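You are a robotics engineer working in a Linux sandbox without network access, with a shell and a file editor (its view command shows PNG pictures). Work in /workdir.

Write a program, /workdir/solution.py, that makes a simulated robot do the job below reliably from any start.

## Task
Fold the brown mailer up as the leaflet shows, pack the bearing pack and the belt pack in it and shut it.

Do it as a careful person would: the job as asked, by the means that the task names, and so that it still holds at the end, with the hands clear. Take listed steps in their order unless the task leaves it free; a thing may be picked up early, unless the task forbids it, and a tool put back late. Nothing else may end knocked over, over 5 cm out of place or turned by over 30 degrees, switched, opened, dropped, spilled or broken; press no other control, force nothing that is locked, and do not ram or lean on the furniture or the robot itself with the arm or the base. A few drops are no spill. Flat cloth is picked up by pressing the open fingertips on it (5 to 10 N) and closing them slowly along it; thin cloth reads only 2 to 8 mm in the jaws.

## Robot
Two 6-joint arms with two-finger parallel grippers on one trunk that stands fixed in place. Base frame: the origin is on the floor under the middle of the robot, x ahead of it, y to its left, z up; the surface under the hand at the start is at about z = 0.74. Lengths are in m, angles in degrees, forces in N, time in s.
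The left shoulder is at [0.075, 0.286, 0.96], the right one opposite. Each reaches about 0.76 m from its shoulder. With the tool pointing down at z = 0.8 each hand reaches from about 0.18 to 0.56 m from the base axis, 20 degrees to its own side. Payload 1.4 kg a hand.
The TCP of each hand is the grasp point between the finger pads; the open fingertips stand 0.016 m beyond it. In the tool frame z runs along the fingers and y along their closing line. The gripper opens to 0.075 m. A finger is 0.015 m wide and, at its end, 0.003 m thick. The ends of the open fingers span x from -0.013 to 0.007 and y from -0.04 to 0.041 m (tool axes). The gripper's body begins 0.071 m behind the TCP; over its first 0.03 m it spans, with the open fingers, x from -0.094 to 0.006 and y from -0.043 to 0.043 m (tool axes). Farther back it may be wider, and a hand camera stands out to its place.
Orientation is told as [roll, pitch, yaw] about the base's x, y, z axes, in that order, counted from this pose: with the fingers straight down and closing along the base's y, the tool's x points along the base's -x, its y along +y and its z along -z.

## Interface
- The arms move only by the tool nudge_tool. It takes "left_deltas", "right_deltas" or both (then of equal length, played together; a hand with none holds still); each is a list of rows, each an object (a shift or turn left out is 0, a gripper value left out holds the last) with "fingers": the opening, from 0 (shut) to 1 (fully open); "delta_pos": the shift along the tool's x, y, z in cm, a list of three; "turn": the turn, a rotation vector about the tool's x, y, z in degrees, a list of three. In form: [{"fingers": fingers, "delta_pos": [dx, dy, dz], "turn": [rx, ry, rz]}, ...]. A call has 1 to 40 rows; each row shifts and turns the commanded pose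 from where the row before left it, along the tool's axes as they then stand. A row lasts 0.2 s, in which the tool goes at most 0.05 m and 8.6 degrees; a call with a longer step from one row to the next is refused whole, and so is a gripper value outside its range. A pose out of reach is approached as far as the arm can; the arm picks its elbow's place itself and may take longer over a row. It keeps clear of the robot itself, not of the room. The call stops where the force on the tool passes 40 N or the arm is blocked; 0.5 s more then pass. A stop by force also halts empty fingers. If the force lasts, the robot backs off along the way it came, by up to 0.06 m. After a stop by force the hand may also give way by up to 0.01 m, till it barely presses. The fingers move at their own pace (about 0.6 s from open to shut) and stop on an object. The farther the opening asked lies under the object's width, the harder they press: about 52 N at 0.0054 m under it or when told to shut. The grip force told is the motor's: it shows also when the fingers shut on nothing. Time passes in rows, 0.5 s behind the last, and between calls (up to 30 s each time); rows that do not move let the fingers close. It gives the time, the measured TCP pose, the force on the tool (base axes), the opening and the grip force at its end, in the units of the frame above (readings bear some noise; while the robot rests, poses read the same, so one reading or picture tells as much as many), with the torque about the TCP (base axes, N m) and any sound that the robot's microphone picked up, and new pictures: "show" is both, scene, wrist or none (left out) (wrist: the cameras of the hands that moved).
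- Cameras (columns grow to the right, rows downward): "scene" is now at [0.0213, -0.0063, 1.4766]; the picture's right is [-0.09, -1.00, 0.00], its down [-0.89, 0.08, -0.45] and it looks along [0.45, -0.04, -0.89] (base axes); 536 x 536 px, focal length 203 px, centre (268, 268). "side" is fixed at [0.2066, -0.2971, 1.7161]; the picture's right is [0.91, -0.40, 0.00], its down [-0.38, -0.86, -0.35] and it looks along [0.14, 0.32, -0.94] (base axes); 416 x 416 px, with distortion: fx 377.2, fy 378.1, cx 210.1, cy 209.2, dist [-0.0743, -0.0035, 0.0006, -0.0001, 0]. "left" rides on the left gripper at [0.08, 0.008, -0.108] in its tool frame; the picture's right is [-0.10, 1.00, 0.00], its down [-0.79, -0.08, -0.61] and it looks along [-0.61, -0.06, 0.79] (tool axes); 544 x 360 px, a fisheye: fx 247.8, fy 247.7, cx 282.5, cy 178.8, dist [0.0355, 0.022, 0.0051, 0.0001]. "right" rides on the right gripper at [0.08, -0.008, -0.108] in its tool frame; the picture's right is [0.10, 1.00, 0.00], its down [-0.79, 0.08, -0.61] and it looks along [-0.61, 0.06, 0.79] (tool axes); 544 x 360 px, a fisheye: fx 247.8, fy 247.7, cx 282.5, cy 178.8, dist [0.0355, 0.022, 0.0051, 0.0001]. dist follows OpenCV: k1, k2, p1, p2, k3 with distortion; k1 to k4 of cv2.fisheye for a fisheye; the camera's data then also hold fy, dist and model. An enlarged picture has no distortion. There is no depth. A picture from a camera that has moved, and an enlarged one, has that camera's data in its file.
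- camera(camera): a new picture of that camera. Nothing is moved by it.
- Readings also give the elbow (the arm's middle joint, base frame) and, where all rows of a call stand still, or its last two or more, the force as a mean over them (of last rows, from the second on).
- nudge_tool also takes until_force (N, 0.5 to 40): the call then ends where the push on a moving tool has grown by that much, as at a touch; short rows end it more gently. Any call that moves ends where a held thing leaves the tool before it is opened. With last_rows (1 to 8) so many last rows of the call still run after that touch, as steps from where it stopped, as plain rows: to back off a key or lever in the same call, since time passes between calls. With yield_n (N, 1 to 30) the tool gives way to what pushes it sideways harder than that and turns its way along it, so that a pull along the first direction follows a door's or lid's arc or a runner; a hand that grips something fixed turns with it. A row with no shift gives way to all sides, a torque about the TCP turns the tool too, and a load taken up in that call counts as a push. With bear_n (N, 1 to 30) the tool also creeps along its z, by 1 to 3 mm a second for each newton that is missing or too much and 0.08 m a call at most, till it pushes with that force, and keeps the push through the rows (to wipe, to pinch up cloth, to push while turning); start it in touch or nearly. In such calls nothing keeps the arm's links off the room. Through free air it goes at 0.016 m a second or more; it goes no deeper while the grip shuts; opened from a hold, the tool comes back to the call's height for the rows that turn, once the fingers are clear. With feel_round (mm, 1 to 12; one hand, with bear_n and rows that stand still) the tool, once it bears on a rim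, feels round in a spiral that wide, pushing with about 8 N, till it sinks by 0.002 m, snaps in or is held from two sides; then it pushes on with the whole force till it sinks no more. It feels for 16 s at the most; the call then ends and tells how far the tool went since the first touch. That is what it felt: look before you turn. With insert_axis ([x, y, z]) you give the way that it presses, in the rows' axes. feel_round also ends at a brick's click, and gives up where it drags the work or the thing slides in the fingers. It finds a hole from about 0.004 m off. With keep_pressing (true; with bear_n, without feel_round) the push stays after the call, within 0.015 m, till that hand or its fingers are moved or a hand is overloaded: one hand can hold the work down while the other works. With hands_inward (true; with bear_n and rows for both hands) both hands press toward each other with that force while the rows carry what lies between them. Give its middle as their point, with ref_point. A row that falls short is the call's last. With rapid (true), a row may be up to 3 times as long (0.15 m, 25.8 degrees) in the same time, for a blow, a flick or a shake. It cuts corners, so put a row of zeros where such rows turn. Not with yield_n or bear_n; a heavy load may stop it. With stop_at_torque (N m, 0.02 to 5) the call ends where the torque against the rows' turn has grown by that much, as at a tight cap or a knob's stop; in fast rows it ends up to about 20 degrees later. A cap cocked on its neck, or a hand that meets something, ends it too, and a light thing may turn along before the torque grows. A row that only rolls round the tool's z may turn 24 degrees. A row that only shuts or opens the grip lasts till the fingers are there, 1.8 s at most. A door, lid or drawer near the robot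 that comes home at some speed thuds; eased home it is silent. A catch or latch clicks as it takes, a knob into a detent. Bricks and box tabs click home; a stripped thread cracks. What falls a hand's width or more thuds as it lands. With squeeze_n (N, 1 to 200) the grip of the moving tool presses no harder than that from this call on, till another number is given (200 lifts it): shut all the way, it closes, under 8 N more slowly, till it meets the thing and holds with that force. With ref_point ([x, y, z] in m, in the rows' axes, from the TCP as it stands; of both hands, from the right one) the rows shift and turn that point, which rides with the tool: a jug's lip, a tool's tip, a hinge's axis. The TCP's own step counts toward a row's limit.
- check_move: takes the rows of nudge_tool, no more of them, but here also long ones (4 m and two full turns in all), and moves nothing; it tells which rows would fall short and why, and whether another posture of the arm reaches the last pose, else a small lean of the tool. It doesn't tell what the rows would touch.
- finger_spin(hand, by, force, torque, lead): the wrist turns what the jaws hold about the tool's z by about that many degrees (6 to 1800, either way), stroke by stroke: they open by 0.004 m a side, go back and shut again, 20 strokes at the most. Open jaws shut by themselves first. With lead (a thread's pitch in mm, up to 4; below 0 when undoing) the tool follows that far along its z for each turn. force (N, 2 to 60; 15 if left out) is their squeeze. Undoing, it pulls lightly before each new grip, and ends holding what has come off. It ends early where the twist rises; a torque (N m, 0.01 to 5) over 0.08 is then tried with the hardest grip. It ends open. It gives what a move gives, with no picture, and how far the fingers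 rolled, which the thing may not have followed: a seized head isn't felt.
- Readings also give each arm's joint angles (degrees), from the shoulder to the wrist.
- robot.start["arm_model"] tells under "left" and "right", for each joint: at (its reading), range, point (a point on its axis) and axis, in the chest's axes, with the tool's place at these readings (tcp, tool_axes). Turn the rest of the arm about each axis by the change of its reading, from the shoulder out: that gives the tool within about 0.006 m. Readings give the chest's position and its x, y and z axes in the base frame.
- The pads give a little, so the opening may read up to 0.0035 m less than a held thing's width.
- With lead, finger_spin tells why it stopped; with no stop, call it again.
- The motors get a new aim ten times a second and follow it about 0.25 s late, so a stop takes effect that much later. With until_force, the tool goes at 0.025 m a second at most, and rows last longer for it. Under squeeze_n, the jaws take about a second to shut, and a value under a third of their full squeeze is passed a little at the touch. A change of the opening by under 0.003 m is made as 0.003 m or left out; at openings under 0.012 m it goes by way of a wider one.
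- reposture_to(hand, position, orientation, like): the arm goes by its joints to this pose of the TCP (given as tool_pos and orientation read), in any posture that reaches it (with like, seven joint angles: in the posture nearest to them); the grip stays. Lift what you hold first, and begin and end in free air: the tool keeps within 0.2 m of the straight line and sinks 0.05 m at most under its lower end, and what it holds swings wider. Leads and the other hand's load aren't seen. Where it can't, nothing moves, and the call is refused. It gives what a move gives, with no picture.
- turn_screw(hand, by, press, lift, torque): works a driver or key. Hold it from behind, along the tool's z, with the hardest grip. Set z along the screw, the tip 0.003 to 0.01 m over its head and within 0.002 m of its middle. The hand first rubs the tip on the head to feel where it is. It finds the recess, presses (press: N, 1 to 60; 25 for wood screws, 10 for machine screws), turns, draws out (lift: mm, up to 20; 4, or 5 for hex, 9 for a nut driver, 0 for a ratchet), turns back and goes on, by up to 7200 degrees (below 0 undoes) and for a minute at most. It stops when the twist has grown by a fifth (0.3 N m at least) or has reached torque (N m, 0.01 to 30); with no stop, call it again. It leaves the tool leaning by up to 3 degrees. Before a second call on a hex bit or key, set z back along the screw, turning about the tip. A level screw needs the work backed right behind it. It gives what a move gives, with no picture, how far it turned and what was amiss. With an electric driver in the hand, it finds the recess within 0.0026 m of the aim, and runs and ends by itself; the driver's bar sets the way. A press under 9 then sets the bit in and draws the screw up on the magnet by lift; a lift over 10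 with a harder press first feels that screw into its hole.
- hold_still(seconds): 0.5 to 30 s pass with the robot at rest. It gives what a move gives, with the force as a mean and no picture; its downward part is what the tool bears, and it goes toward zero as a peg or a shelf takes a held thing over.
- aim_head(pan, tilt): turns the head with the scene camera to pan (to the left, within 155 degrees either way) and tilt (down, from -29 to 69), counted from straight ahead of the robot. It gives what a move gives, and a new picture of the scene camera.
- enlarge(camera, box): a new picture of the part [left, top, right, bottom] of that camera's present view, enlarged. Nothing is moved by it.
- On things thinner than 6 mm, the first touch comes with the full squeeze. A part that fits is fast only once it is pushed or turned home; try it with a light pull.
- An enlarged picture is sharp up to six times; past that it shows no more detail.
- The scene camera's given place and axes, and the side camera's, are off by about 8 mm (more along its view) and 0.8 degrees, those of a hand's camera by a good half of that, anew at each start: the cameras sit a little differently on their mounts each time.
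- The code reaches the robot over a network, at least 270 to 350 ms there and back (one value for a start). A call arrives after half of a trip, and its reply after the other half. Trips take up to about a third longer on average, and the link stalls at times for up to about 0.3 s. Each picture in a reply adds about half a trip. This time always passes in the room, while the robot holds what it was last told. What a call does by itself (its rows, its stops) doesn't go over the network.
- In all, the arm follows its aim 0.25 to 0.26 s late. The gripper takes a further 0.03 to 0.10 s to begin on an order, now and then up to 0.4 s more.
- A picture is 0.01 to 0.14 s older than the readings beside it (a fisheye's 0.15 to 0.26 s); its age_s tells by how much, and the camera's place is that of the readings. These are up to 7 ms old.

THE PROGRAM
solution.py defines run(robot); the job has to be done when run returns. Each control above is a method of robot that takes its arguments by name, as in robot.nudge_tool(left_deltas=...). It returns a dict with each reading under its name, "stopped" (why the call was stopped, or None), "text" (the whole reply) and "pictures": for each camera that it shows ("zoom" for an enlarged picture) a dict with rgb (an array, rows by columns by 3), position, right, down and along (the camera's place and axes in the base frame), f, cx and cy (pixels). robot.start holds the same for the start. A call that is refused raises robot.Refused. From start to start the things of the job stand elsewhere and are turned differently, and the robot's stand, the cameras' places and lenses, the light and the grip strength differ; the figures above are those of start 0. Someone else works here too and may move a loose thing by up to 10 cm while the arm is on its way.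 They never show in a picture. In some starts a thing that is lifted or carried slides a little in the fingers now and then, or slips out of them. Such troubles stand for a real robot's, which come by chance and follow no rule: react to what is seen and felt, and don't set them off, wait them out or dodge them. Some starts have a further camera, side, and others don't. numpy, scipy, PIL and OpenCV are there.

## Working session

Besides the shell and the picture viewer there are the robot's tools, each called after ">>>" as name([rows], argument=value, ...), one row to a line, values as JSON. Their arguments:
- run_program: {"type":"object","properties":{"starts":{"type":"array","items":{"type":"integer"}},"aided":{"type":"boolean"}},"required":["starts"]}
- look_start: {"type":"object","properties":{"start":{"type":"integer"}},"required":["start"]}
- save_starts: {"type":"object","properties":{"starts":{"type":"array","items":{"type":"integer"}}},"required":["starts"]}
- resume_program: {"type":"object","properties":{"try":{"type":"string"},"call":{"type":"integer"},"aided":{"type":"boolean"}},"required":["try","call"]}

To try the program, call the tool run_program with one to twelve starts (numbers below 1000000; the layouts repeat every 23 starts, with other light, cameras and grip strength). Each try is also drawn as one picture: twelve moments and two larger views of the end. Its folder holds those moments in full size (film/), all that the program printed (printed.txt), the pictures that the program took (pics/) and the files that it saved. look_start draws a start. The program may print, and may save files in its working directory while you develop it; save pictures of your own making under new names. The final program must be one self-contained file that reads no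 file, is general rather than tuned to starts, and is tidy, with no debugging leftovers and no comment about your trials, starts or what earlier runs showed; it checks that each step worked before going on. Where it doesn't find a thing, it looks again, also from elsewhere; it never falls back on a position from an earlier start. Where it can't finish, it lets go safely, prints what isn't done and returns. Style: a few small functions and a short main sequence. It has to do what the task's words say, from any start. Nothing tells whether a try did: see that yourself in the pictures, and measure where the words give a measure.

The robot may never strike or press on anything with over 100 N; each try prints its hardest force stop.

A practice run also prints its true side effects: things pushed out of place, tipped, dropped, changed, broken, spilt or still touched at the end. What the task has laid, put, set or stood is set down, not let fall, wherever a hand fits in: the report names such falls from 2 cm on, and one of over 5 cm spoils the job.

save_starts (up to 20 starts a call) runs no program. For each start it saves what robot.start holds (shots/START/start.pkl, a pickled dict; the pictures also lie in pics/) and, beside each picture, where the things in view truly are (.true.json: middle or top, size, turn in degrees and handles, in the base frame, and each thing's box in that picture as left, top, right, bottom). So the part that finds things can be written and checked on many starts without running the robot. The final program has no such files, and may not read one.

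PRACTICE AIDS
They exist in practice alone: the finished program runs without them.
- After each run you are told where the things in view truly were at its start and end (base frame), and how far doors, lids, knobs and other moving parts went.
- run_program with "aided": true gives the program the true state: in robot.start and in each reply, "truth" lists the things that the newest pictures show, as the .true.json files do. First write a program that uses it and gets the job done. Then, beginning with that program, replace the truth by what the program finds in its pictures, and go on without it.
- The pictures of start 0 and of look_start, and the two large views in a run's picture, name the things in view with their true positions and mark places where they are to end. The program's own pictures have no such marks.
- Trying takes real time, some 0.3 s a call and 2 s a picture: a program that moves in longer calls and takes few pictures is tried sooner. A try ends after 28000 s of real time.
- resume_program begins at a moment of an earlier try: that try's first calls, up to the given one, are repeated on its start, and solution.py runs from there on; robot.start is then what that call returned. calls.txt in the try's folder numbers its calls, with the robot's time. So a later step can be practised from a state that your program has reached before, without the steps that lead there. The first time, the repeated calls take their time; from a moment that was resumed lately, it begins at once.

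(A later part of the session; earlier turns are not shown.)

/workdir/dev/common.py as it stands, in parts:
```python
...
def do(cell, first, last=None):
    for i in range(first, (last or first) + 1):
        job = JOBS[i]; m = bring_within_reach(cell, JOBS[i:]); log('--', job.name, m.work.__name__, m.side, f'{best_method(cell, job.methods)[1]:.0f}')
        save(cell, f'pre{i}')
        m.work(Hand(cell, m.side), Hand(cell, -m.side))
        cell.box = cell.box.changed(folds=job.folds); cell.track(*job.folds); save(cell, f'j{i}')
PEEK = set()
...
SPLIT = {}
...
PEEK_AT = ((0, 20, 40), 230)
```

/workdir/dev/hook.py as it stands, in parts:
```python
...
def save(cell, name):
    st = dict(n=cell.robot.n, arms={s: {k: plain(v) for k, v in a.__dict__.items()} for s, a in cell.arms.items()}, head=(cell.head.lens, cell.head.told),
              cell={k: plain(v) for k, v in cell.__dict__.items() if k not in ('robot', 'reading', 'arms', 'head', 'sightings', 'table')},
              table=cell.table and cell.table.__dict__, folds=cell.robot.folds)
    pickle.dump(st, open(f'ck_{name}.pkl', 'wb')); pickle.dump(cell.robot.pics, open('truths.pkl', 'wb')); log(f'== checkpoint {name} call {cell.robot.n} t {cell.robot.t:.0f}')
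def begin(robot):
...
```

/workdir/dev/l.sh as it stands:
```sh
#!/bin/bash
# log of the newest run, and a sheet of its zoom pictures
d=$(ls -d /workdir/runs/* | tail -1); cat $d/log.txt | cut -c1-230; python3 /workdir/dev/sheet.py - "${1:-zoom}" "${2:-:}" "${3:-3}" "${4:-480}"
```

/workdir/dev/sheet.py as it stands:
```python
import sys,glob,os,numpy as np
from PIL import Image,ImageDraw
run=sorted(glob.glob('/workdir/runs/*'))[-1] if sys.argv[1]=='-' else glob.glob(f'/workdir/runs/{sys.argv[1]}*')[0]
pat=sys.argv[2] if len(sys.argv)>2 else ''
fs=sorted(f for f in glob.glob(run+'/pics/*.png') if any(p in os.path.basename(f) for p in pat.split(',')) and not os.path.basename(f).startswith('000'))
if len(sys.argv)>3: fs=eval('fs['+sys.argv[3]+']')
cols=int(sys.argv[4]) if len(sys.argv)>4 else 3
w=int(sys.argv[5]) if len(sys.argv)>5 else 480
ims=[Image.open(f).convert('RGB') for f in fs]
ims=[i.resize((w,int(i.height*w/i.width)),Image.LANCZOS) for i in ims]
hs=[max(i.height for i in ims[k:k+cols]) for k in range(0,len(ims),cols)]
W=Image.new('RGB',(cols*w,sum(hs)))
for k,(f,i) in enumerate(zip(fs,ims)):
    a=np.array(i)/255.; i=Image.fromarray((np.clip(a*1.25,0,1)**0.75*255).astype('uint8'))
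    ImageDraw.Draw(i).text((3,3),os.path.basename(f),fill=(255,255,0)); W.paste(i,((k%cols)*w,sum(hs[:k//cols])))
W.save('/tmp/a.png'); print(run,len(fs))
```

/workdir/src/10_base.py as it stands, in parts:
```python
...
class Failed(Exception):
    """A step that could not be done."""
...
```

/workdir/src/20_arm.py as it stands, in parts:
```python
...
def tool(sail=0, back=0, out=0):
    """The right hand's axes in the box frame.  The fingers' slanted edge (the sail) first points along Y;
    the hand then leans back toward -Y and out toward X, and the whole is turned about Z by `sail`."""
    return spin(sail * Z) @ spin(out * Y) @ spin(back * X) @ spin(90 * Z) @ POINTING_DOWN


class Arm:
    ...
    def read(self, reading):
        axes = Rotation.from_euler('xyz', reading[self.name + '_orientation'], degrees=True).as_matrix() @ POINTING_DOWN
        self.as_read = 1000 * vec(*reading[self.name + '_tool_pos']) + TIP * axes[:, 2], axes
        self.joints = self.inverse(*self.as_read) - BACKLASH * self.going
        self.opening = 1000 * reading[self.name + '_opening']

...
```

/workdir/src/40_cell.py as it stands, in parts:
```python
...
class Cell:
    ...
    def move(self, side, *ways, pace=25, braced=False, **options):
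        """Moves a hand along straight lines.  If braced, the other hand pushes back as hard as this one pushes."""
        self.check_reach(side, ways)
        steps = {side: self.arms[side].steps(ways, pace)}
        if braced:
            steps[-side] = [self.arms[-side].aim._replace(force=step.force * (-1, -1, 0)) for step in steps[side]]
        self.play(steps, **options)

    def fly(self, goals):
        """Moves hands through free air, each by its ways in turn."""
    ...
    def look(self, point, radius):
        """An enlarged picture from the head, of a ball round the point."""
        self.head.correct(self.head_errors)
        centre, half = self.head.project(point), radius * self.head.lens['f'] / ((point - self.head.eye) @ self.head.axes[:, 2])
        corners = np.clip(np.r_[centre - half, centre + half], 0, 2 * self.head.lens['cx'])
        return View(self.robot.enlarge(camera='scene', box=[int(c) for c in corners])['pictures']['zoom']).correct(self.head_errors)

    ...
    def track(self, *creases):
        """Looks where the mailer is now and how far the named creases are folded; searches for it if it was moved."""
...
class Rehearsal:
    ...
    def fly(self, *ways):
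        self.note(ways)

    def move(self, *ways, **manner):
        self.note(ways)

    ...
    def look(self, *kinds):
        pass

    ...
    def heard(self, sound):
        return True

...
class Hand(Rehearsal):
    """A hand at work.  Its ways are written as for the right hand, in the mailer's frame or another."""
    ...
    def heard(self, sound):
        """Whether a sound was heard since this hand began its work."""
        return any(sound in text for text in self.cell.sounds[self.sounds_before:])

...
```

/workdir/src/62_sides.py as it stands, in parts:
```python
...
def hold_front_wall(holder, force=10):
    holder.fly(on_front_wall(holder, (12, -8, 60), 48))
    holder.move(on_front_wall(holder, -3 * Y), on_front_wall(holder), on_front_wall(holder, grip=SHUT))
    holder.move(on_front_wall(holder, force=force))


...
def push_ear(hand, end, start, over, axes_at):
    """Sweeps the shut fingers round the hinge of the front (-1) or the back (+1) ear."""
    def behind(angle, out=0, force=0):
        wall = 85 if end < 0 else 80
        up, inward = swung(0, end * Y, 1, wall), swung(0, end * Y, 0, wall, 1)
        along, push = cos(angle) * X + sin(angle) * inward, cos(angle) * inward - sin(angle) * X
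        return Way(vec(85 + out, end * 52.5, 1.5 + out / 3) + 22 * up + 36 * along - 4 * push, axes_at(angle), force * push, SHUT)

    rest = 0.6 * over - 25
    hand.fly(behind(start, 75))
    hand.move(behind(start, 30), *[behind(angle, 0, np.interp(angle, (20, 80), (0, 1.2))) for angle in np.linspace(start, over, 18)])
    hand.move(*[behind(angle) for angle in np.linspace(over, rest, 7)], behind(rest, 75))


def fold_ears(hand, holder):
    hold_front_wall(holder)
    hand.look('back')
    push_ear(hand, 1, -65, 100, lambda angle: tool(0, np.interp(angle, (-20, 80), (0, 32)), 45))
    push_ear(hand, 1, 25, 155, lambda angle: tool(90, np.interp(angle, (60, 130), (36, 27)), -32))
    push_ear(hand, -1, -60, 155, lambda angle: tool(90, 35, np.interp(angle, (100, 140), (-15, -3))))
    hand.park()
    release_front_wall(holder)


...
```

```bash
cd /workdir; dev/l.sh zoom -17:-9 4 400 | head -62
```

```text
  [239] TRUE [0.375, 0.071, 0.741] 1.0 tilt 0 back=89 front=91 lid=13 backER=80 frontER=84 innerL=98 outerL=90 rimL=81
  seen [376.9  65.9 740.3] 0.3 outerL=95 rimL=75
== checkpoint lifted call 244 t 619
  [245] TRUE [0.381, 0.078, 0.742] 2.0 tilt 0 back=88
  seen [382.7  73.  740.3] 1.5 front=87 outerR=30
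246 624s r aim [179. -10.  32.] err [ 0.5 -3.  -1.7] F [ 0.  5. -3.] o 0.0 
246 624s l aim [-34. -55.  34.] err [-8.6  1.4 -2.1] F [-3. -4.  7.] o 2.4 g 52
  [247] TRUE [0.381, 0.078, 0.741] 2.0 tilt 0 back=88 outerR=29
248 626s r aim [151. -10.  71.] err [-1.1 -0.7  1.6] F [-0.  5. -3.] o 0.0 
248 626s l aim [-34. -55.  34.] err [-8.3  1.4 -2.1] F [-2. -2.  6.] o 2.4 g 52
  [249] TRUE back=88 backER=85 frontER=87 innerR=3 outerR=50 rimR=4
250 629s r aim [106. -10.  86.] err [20.4 -0.3 -8.2] F [13. -6.  4.] o 0.0 
250 629s l aim [-34. -55.  34.] err [-8.4  1.8 -2. ] F [-4. -2.  6.] o 2.4 g 52
  [251] TRUE back=88 innerR=12 outerR=59 rimR=12
252 632s r aim [ 95. -10.  85.] err [43.9  4.3 -9.5] F [20. -6.  7.] o 21.6 
252 632s l aim [-34. -55.  34.] err [-12.7   4.5  -1.8] F [-10.   2.   8.] o 2.4 g 52
  [253] TRUE [0.385, 0.084, 0.741] 3.0 tilt 0 back=88 innerR=15 outerR=56 rimR=15
254 634s r aim [ 99. -10.  81.] err [56.5  4.3 -8.2] F [23. -6. 11.] o 56.8 
254 634s l aim [-34. -55.  34.] err [-15.5   6.4  -1.8] F [-11.  -1.   9.] o 2.4 g 52
  [255] TRUE [0.386, 0.088, 0.741] 4.0 tilt 0 back=87 innerR=22 outerR=52 wingR=2
256 636s r aim [ 94. -10.  76.] err [ 64.5  -0.6 -18.6] F [16. -1.  2.] o 73.6 
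256 636s l aim [-34. -55.  34.] err [-17.5   6.2  -1.6] F [-11.   1.   8.] o 2.4 g 52
  [257] TRUE [0.386, 0.089, 0.742] 3.0 tilt 0 back=88 backER=81 frontER=85 innerR=32 outerR=31 rimR=50
258 638s r aim [ 83. -10.  65.] err [ 53.3  -0.3 -10. ] F [15. -5. 11.] o 73.6 
258 638s l aim [-34. -55.  34.] err [-17.7   6.   -1.9] F [-8.  2.  7.] o 2.4 g 52
  [259] TRUE [0.386, 0.089, 0.741] 3.0 tilt 0 back=88 backER=95 frontER=95 innerR=16 outerR=43 rimR=102
260 641s r aim [ 79. -10.  49.] err [58.4 -1.   3.4] F [14. -6. 24.] o 73.2 
260 641s l aim [-34. -55.  34.] err [-18.    5.8  -2.1] F [-8.  1.  7.] o 2.4 g 52
  [261] TRUE [0.386, 0.089, 0.742] 3.0 tilt 0 back=88 innerR=2 rimR=114
262 643s r aim [ 72. -10.  35.] err [37.9 -1.1 -8.9] F [ 9. -4.  4.] o 48.0 
262 643s l aim [-34. -55.  34.] err [-16.2   5.7  -2.2] F [-7.  0.  8.] o 2.4 g 52
  [263] TRUE [0.386, 0.087, 0.742] 3.0 tilt 0 back=89 backER=106 frontER=127 innerR=25 outerR=6 rimR=140
264 645s r aim [ 73. -10.  28.] err [17.6  3.8  1.3] F [ 8. -3.  4.] o 39.2 
264 645s l aim [-34. -55.  34.] err [-15.3   5.7  -1.9] F [-6. -0.  7.] o 2.4 g 52
  [265] TRUE [0.386, 0.086, 0.742] 3.0 tilt 0 back=89 backER=104 frontER=142 innerR=22 outerR=11 rimR=132
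== checkpoint rolled call 265 t 645
266 647s r aim [75. -4. 27.] err [11.   3.2  3.1] F [ 8. -4.  4.] o 30.0 
  [267] TRUE [0.386, 0.085, 0.742] 3.0 tilt 0 back=89 backER=100 frontER=136 outerR=8
268 649s r aim [84. -4. 32.] err [ 6.2  3.5 -0.7] F [-4.  4. -2.] o 13.2 
  [269] TRUE [0.385, 0.083, 0.741] 2.0 tilt 0 back=89 backER=93 frontER=120 outerR=2 rimR=135
270 652s r aim [84. -4. 10.] err [ 2.8 -0.2 -1.6] F [ 0. -0. 14.] o 13.2 
  [271] TRUE [0.385, 0.082, 0.741] 2.0 tilt 0 back=89 backER=110 frontER=170 innerR=28 outerR=0 rimR=152
272 655s r aim [77. -4. 14.] err [-0.5  1.5  4. ] F [ 7. -4.  3.] o 26.4 
  [273] TRUE [0.384, 0.082, 0.742] 2.0 tilt 0 back=89 backER=113 frontER=157 outerR=6
274 657s r aim [84. -4. 32.] err [-3.1  2.9  2.4] F [-6.  4. -1.] o 12.0 
  [275] TRUE [0.382, 0.078, 0.741] 1.0 tilt 0 back=89 frontER=125 wingR=0
276 660s r aim [84. -4. 10.] err [ 2.3 -4.7 -1.5] F [-0. -0. 14.] o 12.0 
  [277] TRUE back=89 backER=111 frontER=171 innerR=27 outerR=0
278 662s r aim [77. -4. 14.] err [0.7 0.3 4.3] F [ 6. -4.  2.] o 26.0 
  [279] TRUE [0.382, 0.078, 0.742] 1.0 tilt 0 back=89 backER=114 frontER=153 outerR=5
280 665s r aim [85. -4. 32.] err [-2.4  2.6  2.4] F [-7.  5. -2.] o 10.0 
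  [281] TRUE [0.382, 0.077, 0.741] 1.0 tilt 0 back=89 frontER=122
282 668s r aim [85. -4. 10.] err [ 3.1 -6.1 -1.5] F [ 1. -1. 16.] o 10.0 
  [283] TRUE [0.381, 0.076, 0.741] 0.0 tilt 0 back=89 backER=112 frontER=169 outerR=0 rimR=154
284 670s r aim [77. -4. 14.] err [-0.6  1.7  2.7] F [ 6. -3.  2.] o 26.0 
  [285] TRUE [0.381, 0.076, 0.742] 0.0 tilt 0 back=89 backER=114 frontER=150 outerR=5
286 672s r aim [85. -4. 32.] err [-2.   3.   0.6] F [-6.  4. -2.] o 8.4 
  [287] TRUE [0.381, 0.075, 0.741] 0.0 tilt 0 back=89 frontER=122
288 675s r aim [85. -4. 10.] err [ 2.4 -4.2 -1.6] F [ 0. -1. 15.] o 8.8 
  [289] TRUE back=89 backER=112 frontER=164 outerR=1
290 678s r aim [77. -4. 14.] err [2.6 0.4 3.3] F [ 7. -3.  2.] o 25.6 
  [291] TRUE back=89 backER=114 frontER=150 outerR=5Exception ignored on flushing sys.stdout:
BrokenPipeError: [Errno 32] Broken pipe
```

```bash
cd /workdir
cat > dev/x.py <<'EOF'
def run(robot):
    global VERBOSE, PEEK_AT; PEEK_AT = ((90, 40, 40), 110)
    cell = begin(robot); cell.track(('back ear', 1), ('back ear', -1))
    hand, holder = Hand(cell, 1), Hand(cell, -1)
    VERBOSE = False; hold_front_wall(holder); hand.look('back'); save(cell, 'held'); VERBOSE = True
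    SPLIT['push_ear'] = 4
    push_ear(hand, 1, -65, 100, lambda angle: tool(0, np.interp(angle, (-20, 80), (0, 32)), 45))
EOF
python3 dev/mk.py dev/x.py 059 pre5
```

```text
resume 059_start0 call 147
dry run: worst margin 19 ('right', array([97., 90., 17.])) lowest body [38, 'right', array([97., 90., 17.])]
```

>>> resume_program(try="059_start0", call=147, aided=true)

```text
start 0: the program ran to its end; ended at 406 s after 20 calls; force stops 0; side effects: spares box front is still touched; picture: runs/064_start0/film.png
truly, at the start (base frame, m): brown mailer middle [0.391, -0.078, 0.741], turned -73.0 degrees; bearing pack middle [0.341, 0.198, 0.748], turned -30.0 degrees; brown mailer inside top [0.395, -0.077, 0.743], turned -73.0 degrees; belt pack middle [0.318, -0.303, 0.748], turned -83.0 degrees; brown mailer right front ear middle [0.347, -0.205, 0.741], turned to -0.0 degrees (shut 90.0, open 0.0); brown mailer left front ear middle [0.283, 0.001, 0.741], turned to -0.0 degrees (shut 90.0, open 0.0); brown mailer left inner wall middle [0.337, 0.095, 0.741], turned to 0.0 degrees (shut 90.0, open 0.0); brown mailer left wall top middle [0.347, 0.065, 0.741], turned to 0.0 degrees (shut 90.0, open 0.0); brown mailer right outer wall middle [0.426, -0.19, 0.741], turned to -0.0 degrees (shut 90.0, open 0.0); brown mailer right wall top middle [0.436, -0.221, 0.741], turned to 0.0 degrees (shut 90.0, open 0.0); brown mailer left outer wall middle [0.356, 0.034, 0.741], turned to -0.0 degrees (shut 90.0, open 0.0); brown mailer front wall middle [0.314, -0.102, 0.741], turned to 0.0 degrees (shut 90.0, open 0.0); brown mailer right inner wall middle [0.445, -0.252, 0.741], turned to 0.0 degrees (shut 90.0, open 0.0); brown mailer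 left back ear middle [0.436, 0.049, 0.741], turned to 0.0 degrees (shut 90.0, open 0.0); brown mailer right back ear middle [0.5, -0.157, 0.741], turned to 0.0 degrees (shut 90.0, open 0.0); brown mailer back wall middle [0.469, -0.054, 0.741], turned to -0.0 degrees (shut 90.0, open 0.0)
truly, at the end (base frame, m): brown mailer middle [0.409, 0.053, 0.742], turned -89.0 degrees; bearing pack middle [0.301, 0.347, 0.748], turned 11.0 degrees; brown mailer inside top [0.413, 0.053, 0.743], turned -89.0 degrees; belt pack middle [0.671, -0.308, 0.748], turned -1.0 degrees; brown mailer front wall middle [0.356, 0.052, 0.77], turned to 88.6 degrees (shut 90.0, open 0.0); brown mailer left front ear middle [0.341, 0.156, 0.769], turned to -35.0 degrees (shut 90.0, open 0.0); brown mailer right inner wall middle [0.412, -0.128, 0.742], turned to 0.6 degrees (shut 90.0, open 0.0); brown mailer right wall top middle [0.411, -0.097, 0.742], turned to -0.7 degrees (shut 90.0, open 0.0); brown mailer left outer wall middle [0.407, 0.171, 0.742], turned to 0.1 degrees (shut 90.0, open 0.0); brown mailer right back ear middle [0.478, -0.051, 0.767], turned to -27.6 degrees (shut 90.0, open 0.0); brown mailer right outer wall middle [0.411, -0.064, 0.742], turned to 0.1 degrees (shut 90.0, open 0.0); brown mailer left wall top middle [0.406, 0.203, 0.742], turned to -0.1 degrees (shut 90.0, open 0.0); brown mailer back wall middle [0.466, 0.054, 0.77], turned to 80.4 degrees (shut 90.0, open 0.0); brown mailer right lid wing middle [0.479, -0.044, 0.85], turned to 0.1 degrees (shut 90.0, open 0.0); brown mailer left back ear middle [0.474, 0.16, 0.767], turned to -25.3 degrees (shut 90.0, open 0.0); brown mailer left lid wing middle [0.475, 0.152, 0.85], turned to 0.1 degrees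 (shut 90.0, open 0.0)
truly, parts that move: brown mailer right front ear turns from 90 (shut) to 0 (open) degrees: -0 at the start, -35.3 to -0 on the way, -35.1 at the end; brown mailer left front ear turns from 90 (shut) to 0 (open) degrees: -0 at the start, -35.3 to -0 on the way, -35 at the end; brown mailer left inner wall turns from 90 (shut) to 0 (open) degrees: 0 at the start, 0 to 0.2 on the way, 0.2 at the end; brown mailer left wall top turns from 90 (shut) to 0 (open) degrees: 0 at the start, -0.1 to 0 on the way, -0.1 at the end; brown mailer right outer wall turns from 90 (shut) to 0 (open) degrees: -0 at the start, -0 to 0.2 on the way, 0.1 at the end; brown mailer right wall top turns from 90 (shut) to 0 (open) degrees: 0 at the start, -0.7 to 0 on the way, -0.7 at the end; brown mailer left outer wall turns from 90 (shut) to 0 (open) degrees: -0 at the start, -0 to 0.1 on the way, 0.1 at the end; brown mailer front wall turns from 90 (shut) to 0 (open) degrees: 0 at the start, 0 to 88.8 on the way, 88.6 at the end
```

```bash
cd /workdir; dev/l.sh zoom -7:-1 3 450
```

```text
  [148] TRUE [0.414, 0.053, 0.741] 0.0 tilt 0 front=84 backEL=-25 frontEL=-35 frontER=-35
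  seen [415.7  47.6 740.3] -0.0 backER=-29 backEL=-27
  [152] TRUE [0.409, 0.053, 0.742] 1.0 tilt 0 back=82 front=88 lid=2
  seen [410.7  47.4 740.3] 0.4 back=83 front=88
== checkpoint held call 152 t 380
153 385s r aim [172.  90.  42.] err [-1.9 -6.2 -4.2] F [  1. -10.   1.] o 0.0 
154 387s r aim [107.  84.  18.] err [ 4.1 -8.  -6.5] F [-1. 12. -4.] o 0.0 
  [155] TRUE back=81 backER=-50
156 390s r aim [120.  64.  22.] err [-0.1 -4.5 -2.8] F [-1. 10. -4.] o 0.0 
  [157] TRUE back=80 backER=-28
158 393s r aim [118.  41.  26.] err [-0.8 -6.9 -4.9] F [-1.  6. -4.] o 0.0 
  [159] TRUE back=80
160 396s r aim [101.  24.  29.] err [-2.3 -6.4 -3. ] F [-1.  6. -4.] o 0.0 
  [161] TRUE back=80
162 398s r aim [83. 21. 29.] err [-5.9  1.   3.3] F [ 3. -4.  4.] o 0.0 
  [163] TRUE back=80
164 401s r aim [102.  25.  29.] err [ 0.5  0.6 -0.7] F [ 1. -5.  4.] o 0.0 
  [165] TRUE back=80
166 405s r aim [192.  39.  51.] err [ 2.   2.6 -2.6] F [-0. -1. -4.] o 0.0 
  [167] TRUE back=80
/workdir/runs/064_start0 6
```

View /tmp/a.png

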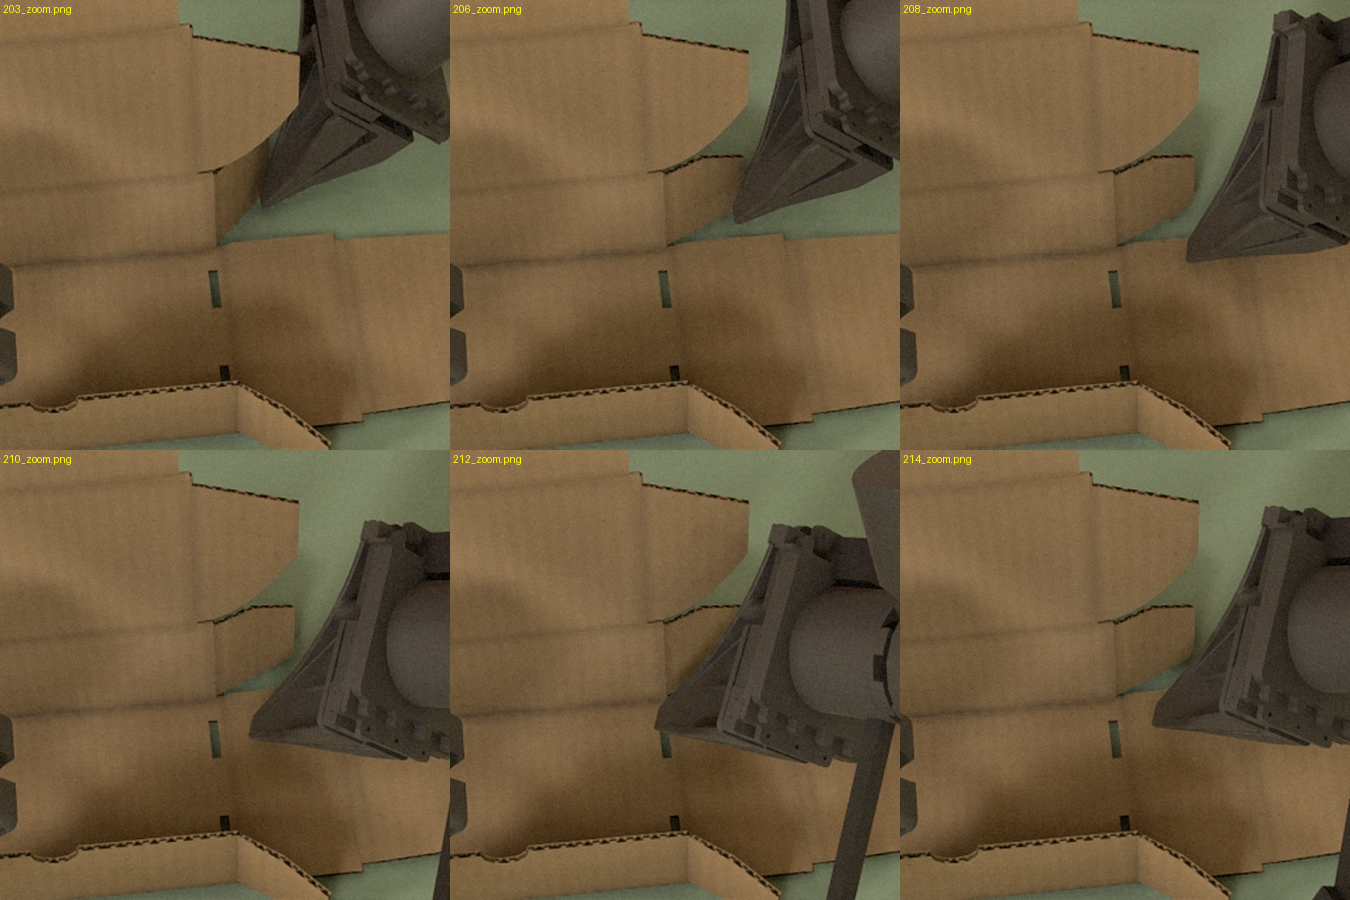

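```bash
cd /workdir; python3 - <<'EOF'
p='src/62_sides.py'; s=open(p).read()
s=s.replace("    def behind(angle, out=0, force=0):\n        wall = 85","    def behind(angle, radius=36, out=0, force=0):\n        wall = 85")
s=s.replace("22 * up + 36 * along","22 * up + radius * along")
s=s.replace('''    hand.fly(behind(start, 75))
    hand.move(behind(start, 30), *[behind(angle, 0, np.interp(angle, (20, 80), (0, 1.2))) for angle in np.linspace(start, over, 18)])
    hand.move(*[behind(angle) for angle in np.linspace(over, rest, 7)], behind(rest, 75))''','''    hand.fly(behind(start, 52, 75))
    hand.move(behind(start, 52, 30), behind(start, 52),
              *[behind(angle, force=np.interp(angle, (20, 80), (0, 1.2))) for angle in np.linspace(start + 10, over, 18)])
    hand.move(*[behind(angle) for angle in np.linspace(over, rest, 7)], behind(rest, out=75))''')
s=s.replace("push_ear(hand, 1, -65, 100","push_ear(hand, 1, -72, 100").replace("push_ear(hand, 1, 25, 155","push_ear(hand, 1, 15, 155").replace("push_ear(hand, -1, -60, 155","push_ear(hand, -1, -65, 155")
open(p,'w').write(s)
EOF
cat > dev/x.py <<'EOF'
_pinch = pinch_side_wall
def pinch_side_wall(hand):
    if isinstance(hand, Hand): save(hand.cell, f'rolled{hand.side}')
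    _pinch(hand)
    if isinstance(hand, Hand) and not hand.heard('click'): raise Failed('no click')
_lift = lift_side_flap
def lift_side_flap(hand, holder):
    _lift(hand, holder)
    if isinstance(hand, Hand): save(hand.cell, f'lifted{hand.side}')
def run(robot):
    global VERBOSE, PEEK_AT; VERBOSE = False; PEEK_AT = ((0, 0, 40), 170)
    cell = begin(robot); do(cell, 5, 6)
    PEEK.add('pinch_side_wall'); SPLIT['roll_side_wall'] = 5
    do(cell, 7, 8)
EOF
python3 dev/mk.py dev/x.py 059 pre5
```

```text
resume 059_start0 call 147
DRY:   ~~^^^^^^^^^^^^
  File "solution.py", line 1543, in do
    m.work(Hand(cell, m.side), Hand(cell, -m.side))
    ~~~~~~^^^^^^^^^^^^^^^^^^^^^^^^^^^^^^^^^^^^^^^^^
  File "solution.py", line 1270, in roll_side_wall
    pinch_side_wall(hand)
    ~~~~~~~~~~~~~~~^^^^^^
  File "solution.py", line 1560, in pinch_side_wall
    if isinstance(hand, Hand) and not hand.heard('click'): raise Failed('no click')
                                                           ^^^^^^^^^^^^^^^^^^^^^^^^
Failed: no click

dry run: worst margin 10 ('left', array([-172.,  106.,   39.])) lowest body [25, 'right', array([188., -20.,   7.])]
```

>>> resume_program(try="059_start0", call=147, aided=true)

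```text
start 0: the program crashed; ended at 544 s after 52 calls; force stops 0; side effects: spares box front is still touched; picture: runs/065_start0/film.png
truly, at the start (base frame, m): brown mailer middle [0.391, -0.078, 0.741], turned -73.0 degrees; bearing pack middle [0.341, 0.198, 0.748], turned -30.0 degrees; brown mailer inside top [0.395, -0.077, 0.743], turned -73.0 degrees; belt pack middle [0.318, -0.303, 0.748], turned -83.0 degrees; brown mailer right front ear middle [0.347, -0.205, 0.741], turned to -0.0 degrees (shut 90.0, open 0.0); brown mailer left front ear middle [0.283, 0.001, 0.741], turned to -0.0 degrees (shut 90.0, open 0.0); brown mailer left inner wall middle [0.337, 0.095, 0.741], turned to 0.0 degrees (shut 90.0, open 0.0); brown mailer left wall top middle [0.347, 0.065, 0.741], turned to 0.0 degrees (shut 90.0, open 0.0); brown mailer right outer wall middle [0.426, -0.19, 0.741], turned to -0.0 degrees (shut 90.0, open 0.0); brown mailer right wall top middle [0.436, -0.221, 0.741], turned to 0.0 degrees (shut 90.0, open 0.0); brown mailer left outer wall middle [0.356, 0.034, 0.741], turned to -0.0 degrees (shut 90.0, open 0.0); brown mailer front wall middle [0.314, -0.102, 0.741], turned to 0.0 degrees (shut 90.0, open 0.0); brown mailer right inner wall middle [0.445, -0.252, 0.741], turned to 0.0 degrees (shut 90.0, open 0.0); brown mailer left back ear middle [0.436, 0.049, 0.741], turned to 0.0 degrees (shut 90.0, open 0.0); brown mailer right back ear middle [0.5, -0.157, 0.741], turned to 0.0 degrees (shut 90.0, open 0.0); brown mailer back wall middle [0.469, -0.054, 0.741], turned to -0.0 degrees (shut 90.0, open 0.0)
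truly, at the end (base frame, m): brown mailer middle [0.403, 0.067, 0.742], turned -88.0 degrees; bearing pack middle [0.301, 0.347, 0.748], turned 11.0 degrees; brown mailer inside top [0.407, 0.067, 0.743], turned -88.0 degrees; belt pack middle [0.671, -0.308, 0.748], turned -1.0 degrees; brown mailer left front ear middle [0.368, 0.153, 0.77], turned to 84.4 degrees (shut 90.0, open 0.0); brown mailer front wall middle [0.349, 0.065, 0.77], turned to 86.4 degrees (shut 90.0, open 0.0); brown mailer right inner wall middle [0.409, -0.1, 0.792], turned to 1.4 degrees (shut 90.0, open 0.0); brown mailer right lid wing middle [0.488, -0.028, 0.847], turned to 0.0 degrees (shut 90.0, open 0.0); brown mailer right wall top middle [0.408, -0.073, 0.774], turned to 1.3 degrees (shut 90.0, open 0.0); brown mailer left outer wall middle [0.399, 0.185, 0.742], turned to 0.3 degrees (shut 90.0, open 0.0); brown mailer left back ear middle [0.438, 0.156, 0.775], turned to 83.4 degrees (shut 90.0, open 0.0); brown mailer right back ear middle [0.444, -0.019, 0.775], turned to 82.4 degrees (shut 90.0, open 0.0); brown mailer right outer wall middle [0.407, -0.046, 0.757], turned to 31.7 degrees (shut 90.0, open 0.0); brown mailer left wall top middle [0.398, 0.217, 0.742], turned to -0.1 degrees (shut 90.0, open 0.0); brown mailer back wall middle [0.464, 0.069, 0.77], turned to 73.3 degrees (shut 90.0, open 0.0); brown mailer right front ear middle [0.374, -0.02, 0.771], turned to 86.1 degrees (shut 90.0, open 0.0)
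truly, parts that move: brown mailer right front ear turns from 90 (shut) to 0 (open) degrees: -0 at the start, -35.2 to 163.7 on the way, 86.1 at the end; brown mailer left front ear turns from 90 (shut) to 0 (open) degrees: -0 at the start, -35 to 160.3 on the way, 84.4 at the end; brown mailer left inner wall turns from 90 (shut) to 0 (open) degrees: 0 at the start, 0 to 0.2 on the way, 0.1 at the end; brown mailer left wall top turns from 90 (shut) to 0 (open) degrees: 0 at the start, -0.1 to 0 on the way, -0.1 at the end; brown mailer right outer wall turns from 90 (shut) to 0 (open) degrees: -0 at the start, -0 to 31.7 on the way, 31.7 at the end; brown mailer right wall top turns from 90 (shut) to 0 (open) degrees: 0 at the start, -0.7 to 7.5 on the way, 1.3 at the end; brown mailer left outer wall turns from 90 (shut) to 0 (open) degrees: -0 at the start, -0 to 0.3 on the way, 0.3 at the end; brown mailer front wall turns from 90 (shut) to 0 (open) degrees: 0 at the start, 0 to 88.6 on the way, 86.4 at the end
Traceback (most recent call last):
  File "solution.py", line 1569, in run
    do(cell, 7, 8)
    ~~^^^^^^^^^^^^
  File "solution.py", line 1543, in do
    m.work(Hand(cell, m.side), Hand(cell, -m.side))
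    ~~~~~~^^^^^^^^^^^^^^^^^^^^^^^^^^^^^^^^^^^^^^^^^
  File "solution.py", line 1264, in roll_side_wall
    straighten_back_wall(hand)
    ~~~~~~~~~~~~~~~~~~~~^^^^^^
  File "solution.py", line 1212, in straighten_back_wall
    hand.move(*[behind_back_wall(angle) for angle in (45, 70, 85, 95, 102, 102, 90, 75, 55)], behind_back_wall(55, 110))
    ~~~~~~~~~^^^^^^^^^^^^^^^^^^^^^^^^^^^^^^^^^^^^^^^^^^^^^^^^^^^^^^^^^^^^^^^^^^^^^^^^^^^^^^^^^^^^^^^^^^^^^^^^^^^^^^^^^^^
  File "solution.py", line 1551, in hmove
    _hmove(self, *ways[i:i + n], **kw)
    ~~~~~~^^^^^^^^^^^^^^^^^^^^^^^^^^^^
  File "solution.py", line 751, in move
    self.cell.move(self.side, *self.placed(ways), **manner)
    ~~~~~~~~~~~~~~^^^^^^^^^^^^^^^^^^^^^^^^^^^^^^^^^^^^^^^^^
  File "solution.py", line 618, in move
    self.check_reach(side, ways)
    ~~~~~~~~~~~~~~~~^^^^^^^^^^^^
  File "solution.py", line 614, in check_reach
    raise Failed(f'the {self.arms[side].name} hand cannot reach its work')
<run_path>.Failed: the right hand cannot reach its work
```

```bash
cd /workdir; dev/l.sh zoom -6: 3 450 | grep -v checkpoint | sed 's/tilt 0//' | cut -c1-150
```

```text
-- fold two ears in fold_ears 1 15
  [151] TRUE [0.41, 0.053, 0.742] 1.0  back=82 front=89 lid=2 backEL=-25 frontEL=-35 frontER=-35
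  seen [411.2  47.4 740.3] 0.6 back=82 front=89
  [164] TRUE front=84 frontER=86
  seen [411.5  47.2 740.3] 0.6 back=76 front=84 frontER=86 backER=82
-- fold two ears in fold_ears -1 13
  [168] TRUE [0.406, 0.054, 0.741] 1.0  back=76 front=88 backER=82
  seen [407.2  48.2 740.3] 0.7 back=76
  [181] TRUE front=84 backEL=84 frontEL=84
  seen [407.4  48.5 740.3] 0.7 back=70 frontEL=86 backEL=86
  goal [397.7  47.7 740.3] -0 2
  [188] TRUE [0.399, 0.06, 0.741] 0.0  
  seen [400.6  53.8 740.3] 0.0 
-- roll a side wall in roll_side_wall 1 8
  [192] TRUE [0.394, 0.059, 0.742] 1.0  back=73 front=88
  seen [395.9  53.4 740.3] 0.4 front=88
  [198] TRUE [0.403, 0.067, 0.742] 2.0  back=73 front=86
  seen [404.6  61.9 740.3] 1.6 outerR=33
/workdir/runs/065_start0 6
```

```bash
cd /workdir; a=$(grep -n "^class Likeness" src/30_vision.py | cut -d: -f1); b=$(grep -n "^def adjust" src/30_vision.py | cut -d: -f1); sed -n "${a},${b}p" src/30_vision.py; grep -n "def sight_pack" -A22 src/30_vision.py; grep -n "^PACKS" -B2 -A3 src/30_vision.py
```

```text
class Likeness:
    """Scores how well a mailer explains a picture: by the card that it covers, and by the dark lines of its cut edges."""

    def __init__(self, view):
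        self.view = view
        lines = cv2.morphologyEx(view.light, cv2.MORPH_BLACKHAT, np.ones((7, 7)))
        self.card = cv2.morphologyEx(((view.red > 0.31) & (view.light > 2.9)).astype('uint8'), cv2.MORPH_CLOSE, np.ones((5, 5))) > 0
        self.table = is_table(view.red, view.blue, view.light) & ~self.card
        self.worth = (1.3 * self.card - 0.7 * self.table - 0.3).astype('float32')
        self.lines = cv2.GaussianBlur(np.clip(4 * lines - 0.5, 0, 1) * self.card, (0, 0), 2)

    def cover(self, box):
        mask = np.zeros(self.card.shape, 'uint8')
        for name, (axes, origin) in box.frames().items():
            corners = np.round(8 * self.view.project(origin + PANELS[name].outline @ axes[:, :2].T) - 4).astype('int32')
            cv2.fillPoly(mask, [corners], 1, shift=3)
        return mask

    def score(self, box):
        points, outward, _ = (part[IS_CUT] for part in box.edges())
        facing = np.clip(2 * dot(outward, unit(self.view.eye - points)), 0, 1) * (box.first_hit(self.view.eye, points + outward) > 1)
        column, row = np.clip(self.view.project(points), 0, vec(*self.card.shape[::-1]) - 1).astype(int).T
        return cv2.sumElems(self.worth * self.cover(box))[0] + 40 * facing @ self.lines[row, column]

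    def flaw(self, box):
        """The share of the mailer's area that is seen to be table, or by which the card is seen to reach beyond it."""
        cover, margin = self.cover(box), np.ones((9, 9))
        blobs = cv2.connectedComponents(self.card.astype('uint8'))[1]
        beyond = np.isin(blobs, blobs[self.card & (cover > 0)]) & (cv2.dilate(cover, margin, iterations=4) > cv2.dilate(cover, margin))
        beyond &= cv2.dilate(self.table.astype('uint8'), margin, iterations=2) > 0
        return ((self.table & (cv2.erode(cover, margin) > 0)).sum() + beyond.sum()) / max(1, cover.sum())


def fit_mailer(view, box, worked):
    """Fits the mailer's place and its folds to a picture; the creases just worked on may have any angle.
    Returns None where the picture belies the fit."""
    def moved(change):
        return box.changed(change[:3], {name: box.folds.get(name, 0) + turn for name, turn in zip(creases, change[3:])})

    def merit(guess):
        return likeness.score(guess) - sum(abs(guess.folds[name] - expected.get(name, 0)) * (1.5 if name in worked else 5) for name in creases)

    likeness, expected = Likeness(view), box.folds
    creases = [name for name in PANELS if name in worked or name in expected]
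    doubts = [15] * 3 + [1.5 if name == 'front' or 'ear' in name[0] else 15 for name in creases]
    for reaches, stride in (((25, 12), 5), ((8, 4), 3), ((3,), 1.5)):
        for reach in reaches:
            match = match_outline(view, box, reach, lambda red, blue, light: red < 0.25)
            box = moved(least_squares(lambda change: np.r_[misfit(view, edge_points(moved(change), match), match), change / doubts],
                                      np.zeros(len(doubts)), loss='cauchy', f_scale=max(0.7, reach / 5), max_nfev=6).x)
        for name in creases:
            angles = [box.folds[name] + stride * step for step in range(-3, 4)]
            if stride > 4:
                angles += list(range(-50, 125, 5) if name in worked else expected[name] + np.arange(-30, 21, 5))
            box = max((box.changed(folds={name: angle}) for angle in angles), key=merit)
    return box if likeness.flaw(box) < 0.03 and likeness.card[likeness.cover(box) > 0].mean() > 0.35 else None


ARM_DOUBT = vec([1, 1.5, 1.5], [2.5, 2.5, 2.5], [5, 5, 5], [1, 1, 1], [4, 4, 4], [0.5, 0.5, 0.5])
HEAD_DOUBT = vec([10, 10, 15], [0.9, 0.9, 0.9])


def adjust(sightings, arms, head_errors, table):
87:def sight_pack(view, pack, height):
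88-    """A pack's frame, X along its length.  Its footprint is what its outline covers both at its foot and at its top."""
89-    hulls = []
90-    for level in (height, height + PACK_HEIGHT):
91-        mask = cv2.morphologyEx(pack.is_its_colour(*from_above(view, level)).astype('uint8'), cv2.MORPH_CLOSE, np.ones((11, 11)))
92-        hulls.append([cv2.convexHull(GRID[c[:, 0, 1], c[:, 0, 0]].astype('float32'))
93-                      for c in cv2.findContours(mask, cv2.RETR_EXTERNAL, cv2.CHAIN_APPROX_NONE)[0] if len(c) > 30])
94-    for area, common in (cv2.intersectConvexConvex(foot, top) for foot in hulls[0] for top in hulls[1]):
95-        if area > 0.6 * pack.length * pack.width:
96-            centre, size, angle = cv2.minAreaRect(common)
97-            if abs(max(size) + CELL - pack.length) < 10 and abs(min(size) + CELL - pack.width) < 10:
98-                return Box((*centre, height), angle + 90 * (size[0] > size[1]))
99-    return None
100-
101-
102-Match = namedtuple('Match', 'index face normal pixel')
103-
104-
105-def edge_points(box, match):
106-    points, _, faces = box.edges()
107-    return points[match.index] + faces[match.index] * match.face[:, None]
108-
109-
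81-Pack = namedtuple('Pack', 'length width berth is_its_colour')
82-PACK_HEIGHT = 17
83:PACKS = {'belt pack': Pack(70, 48, 39, lambda red, blue, light: (blue > 0.4) & (red < 0.05)),
84-         'bearing pack': Pack(64, 38, -41, lambda red, blue, light: (red > 0.64) & (blue < -0.3))}
85-
86-
```

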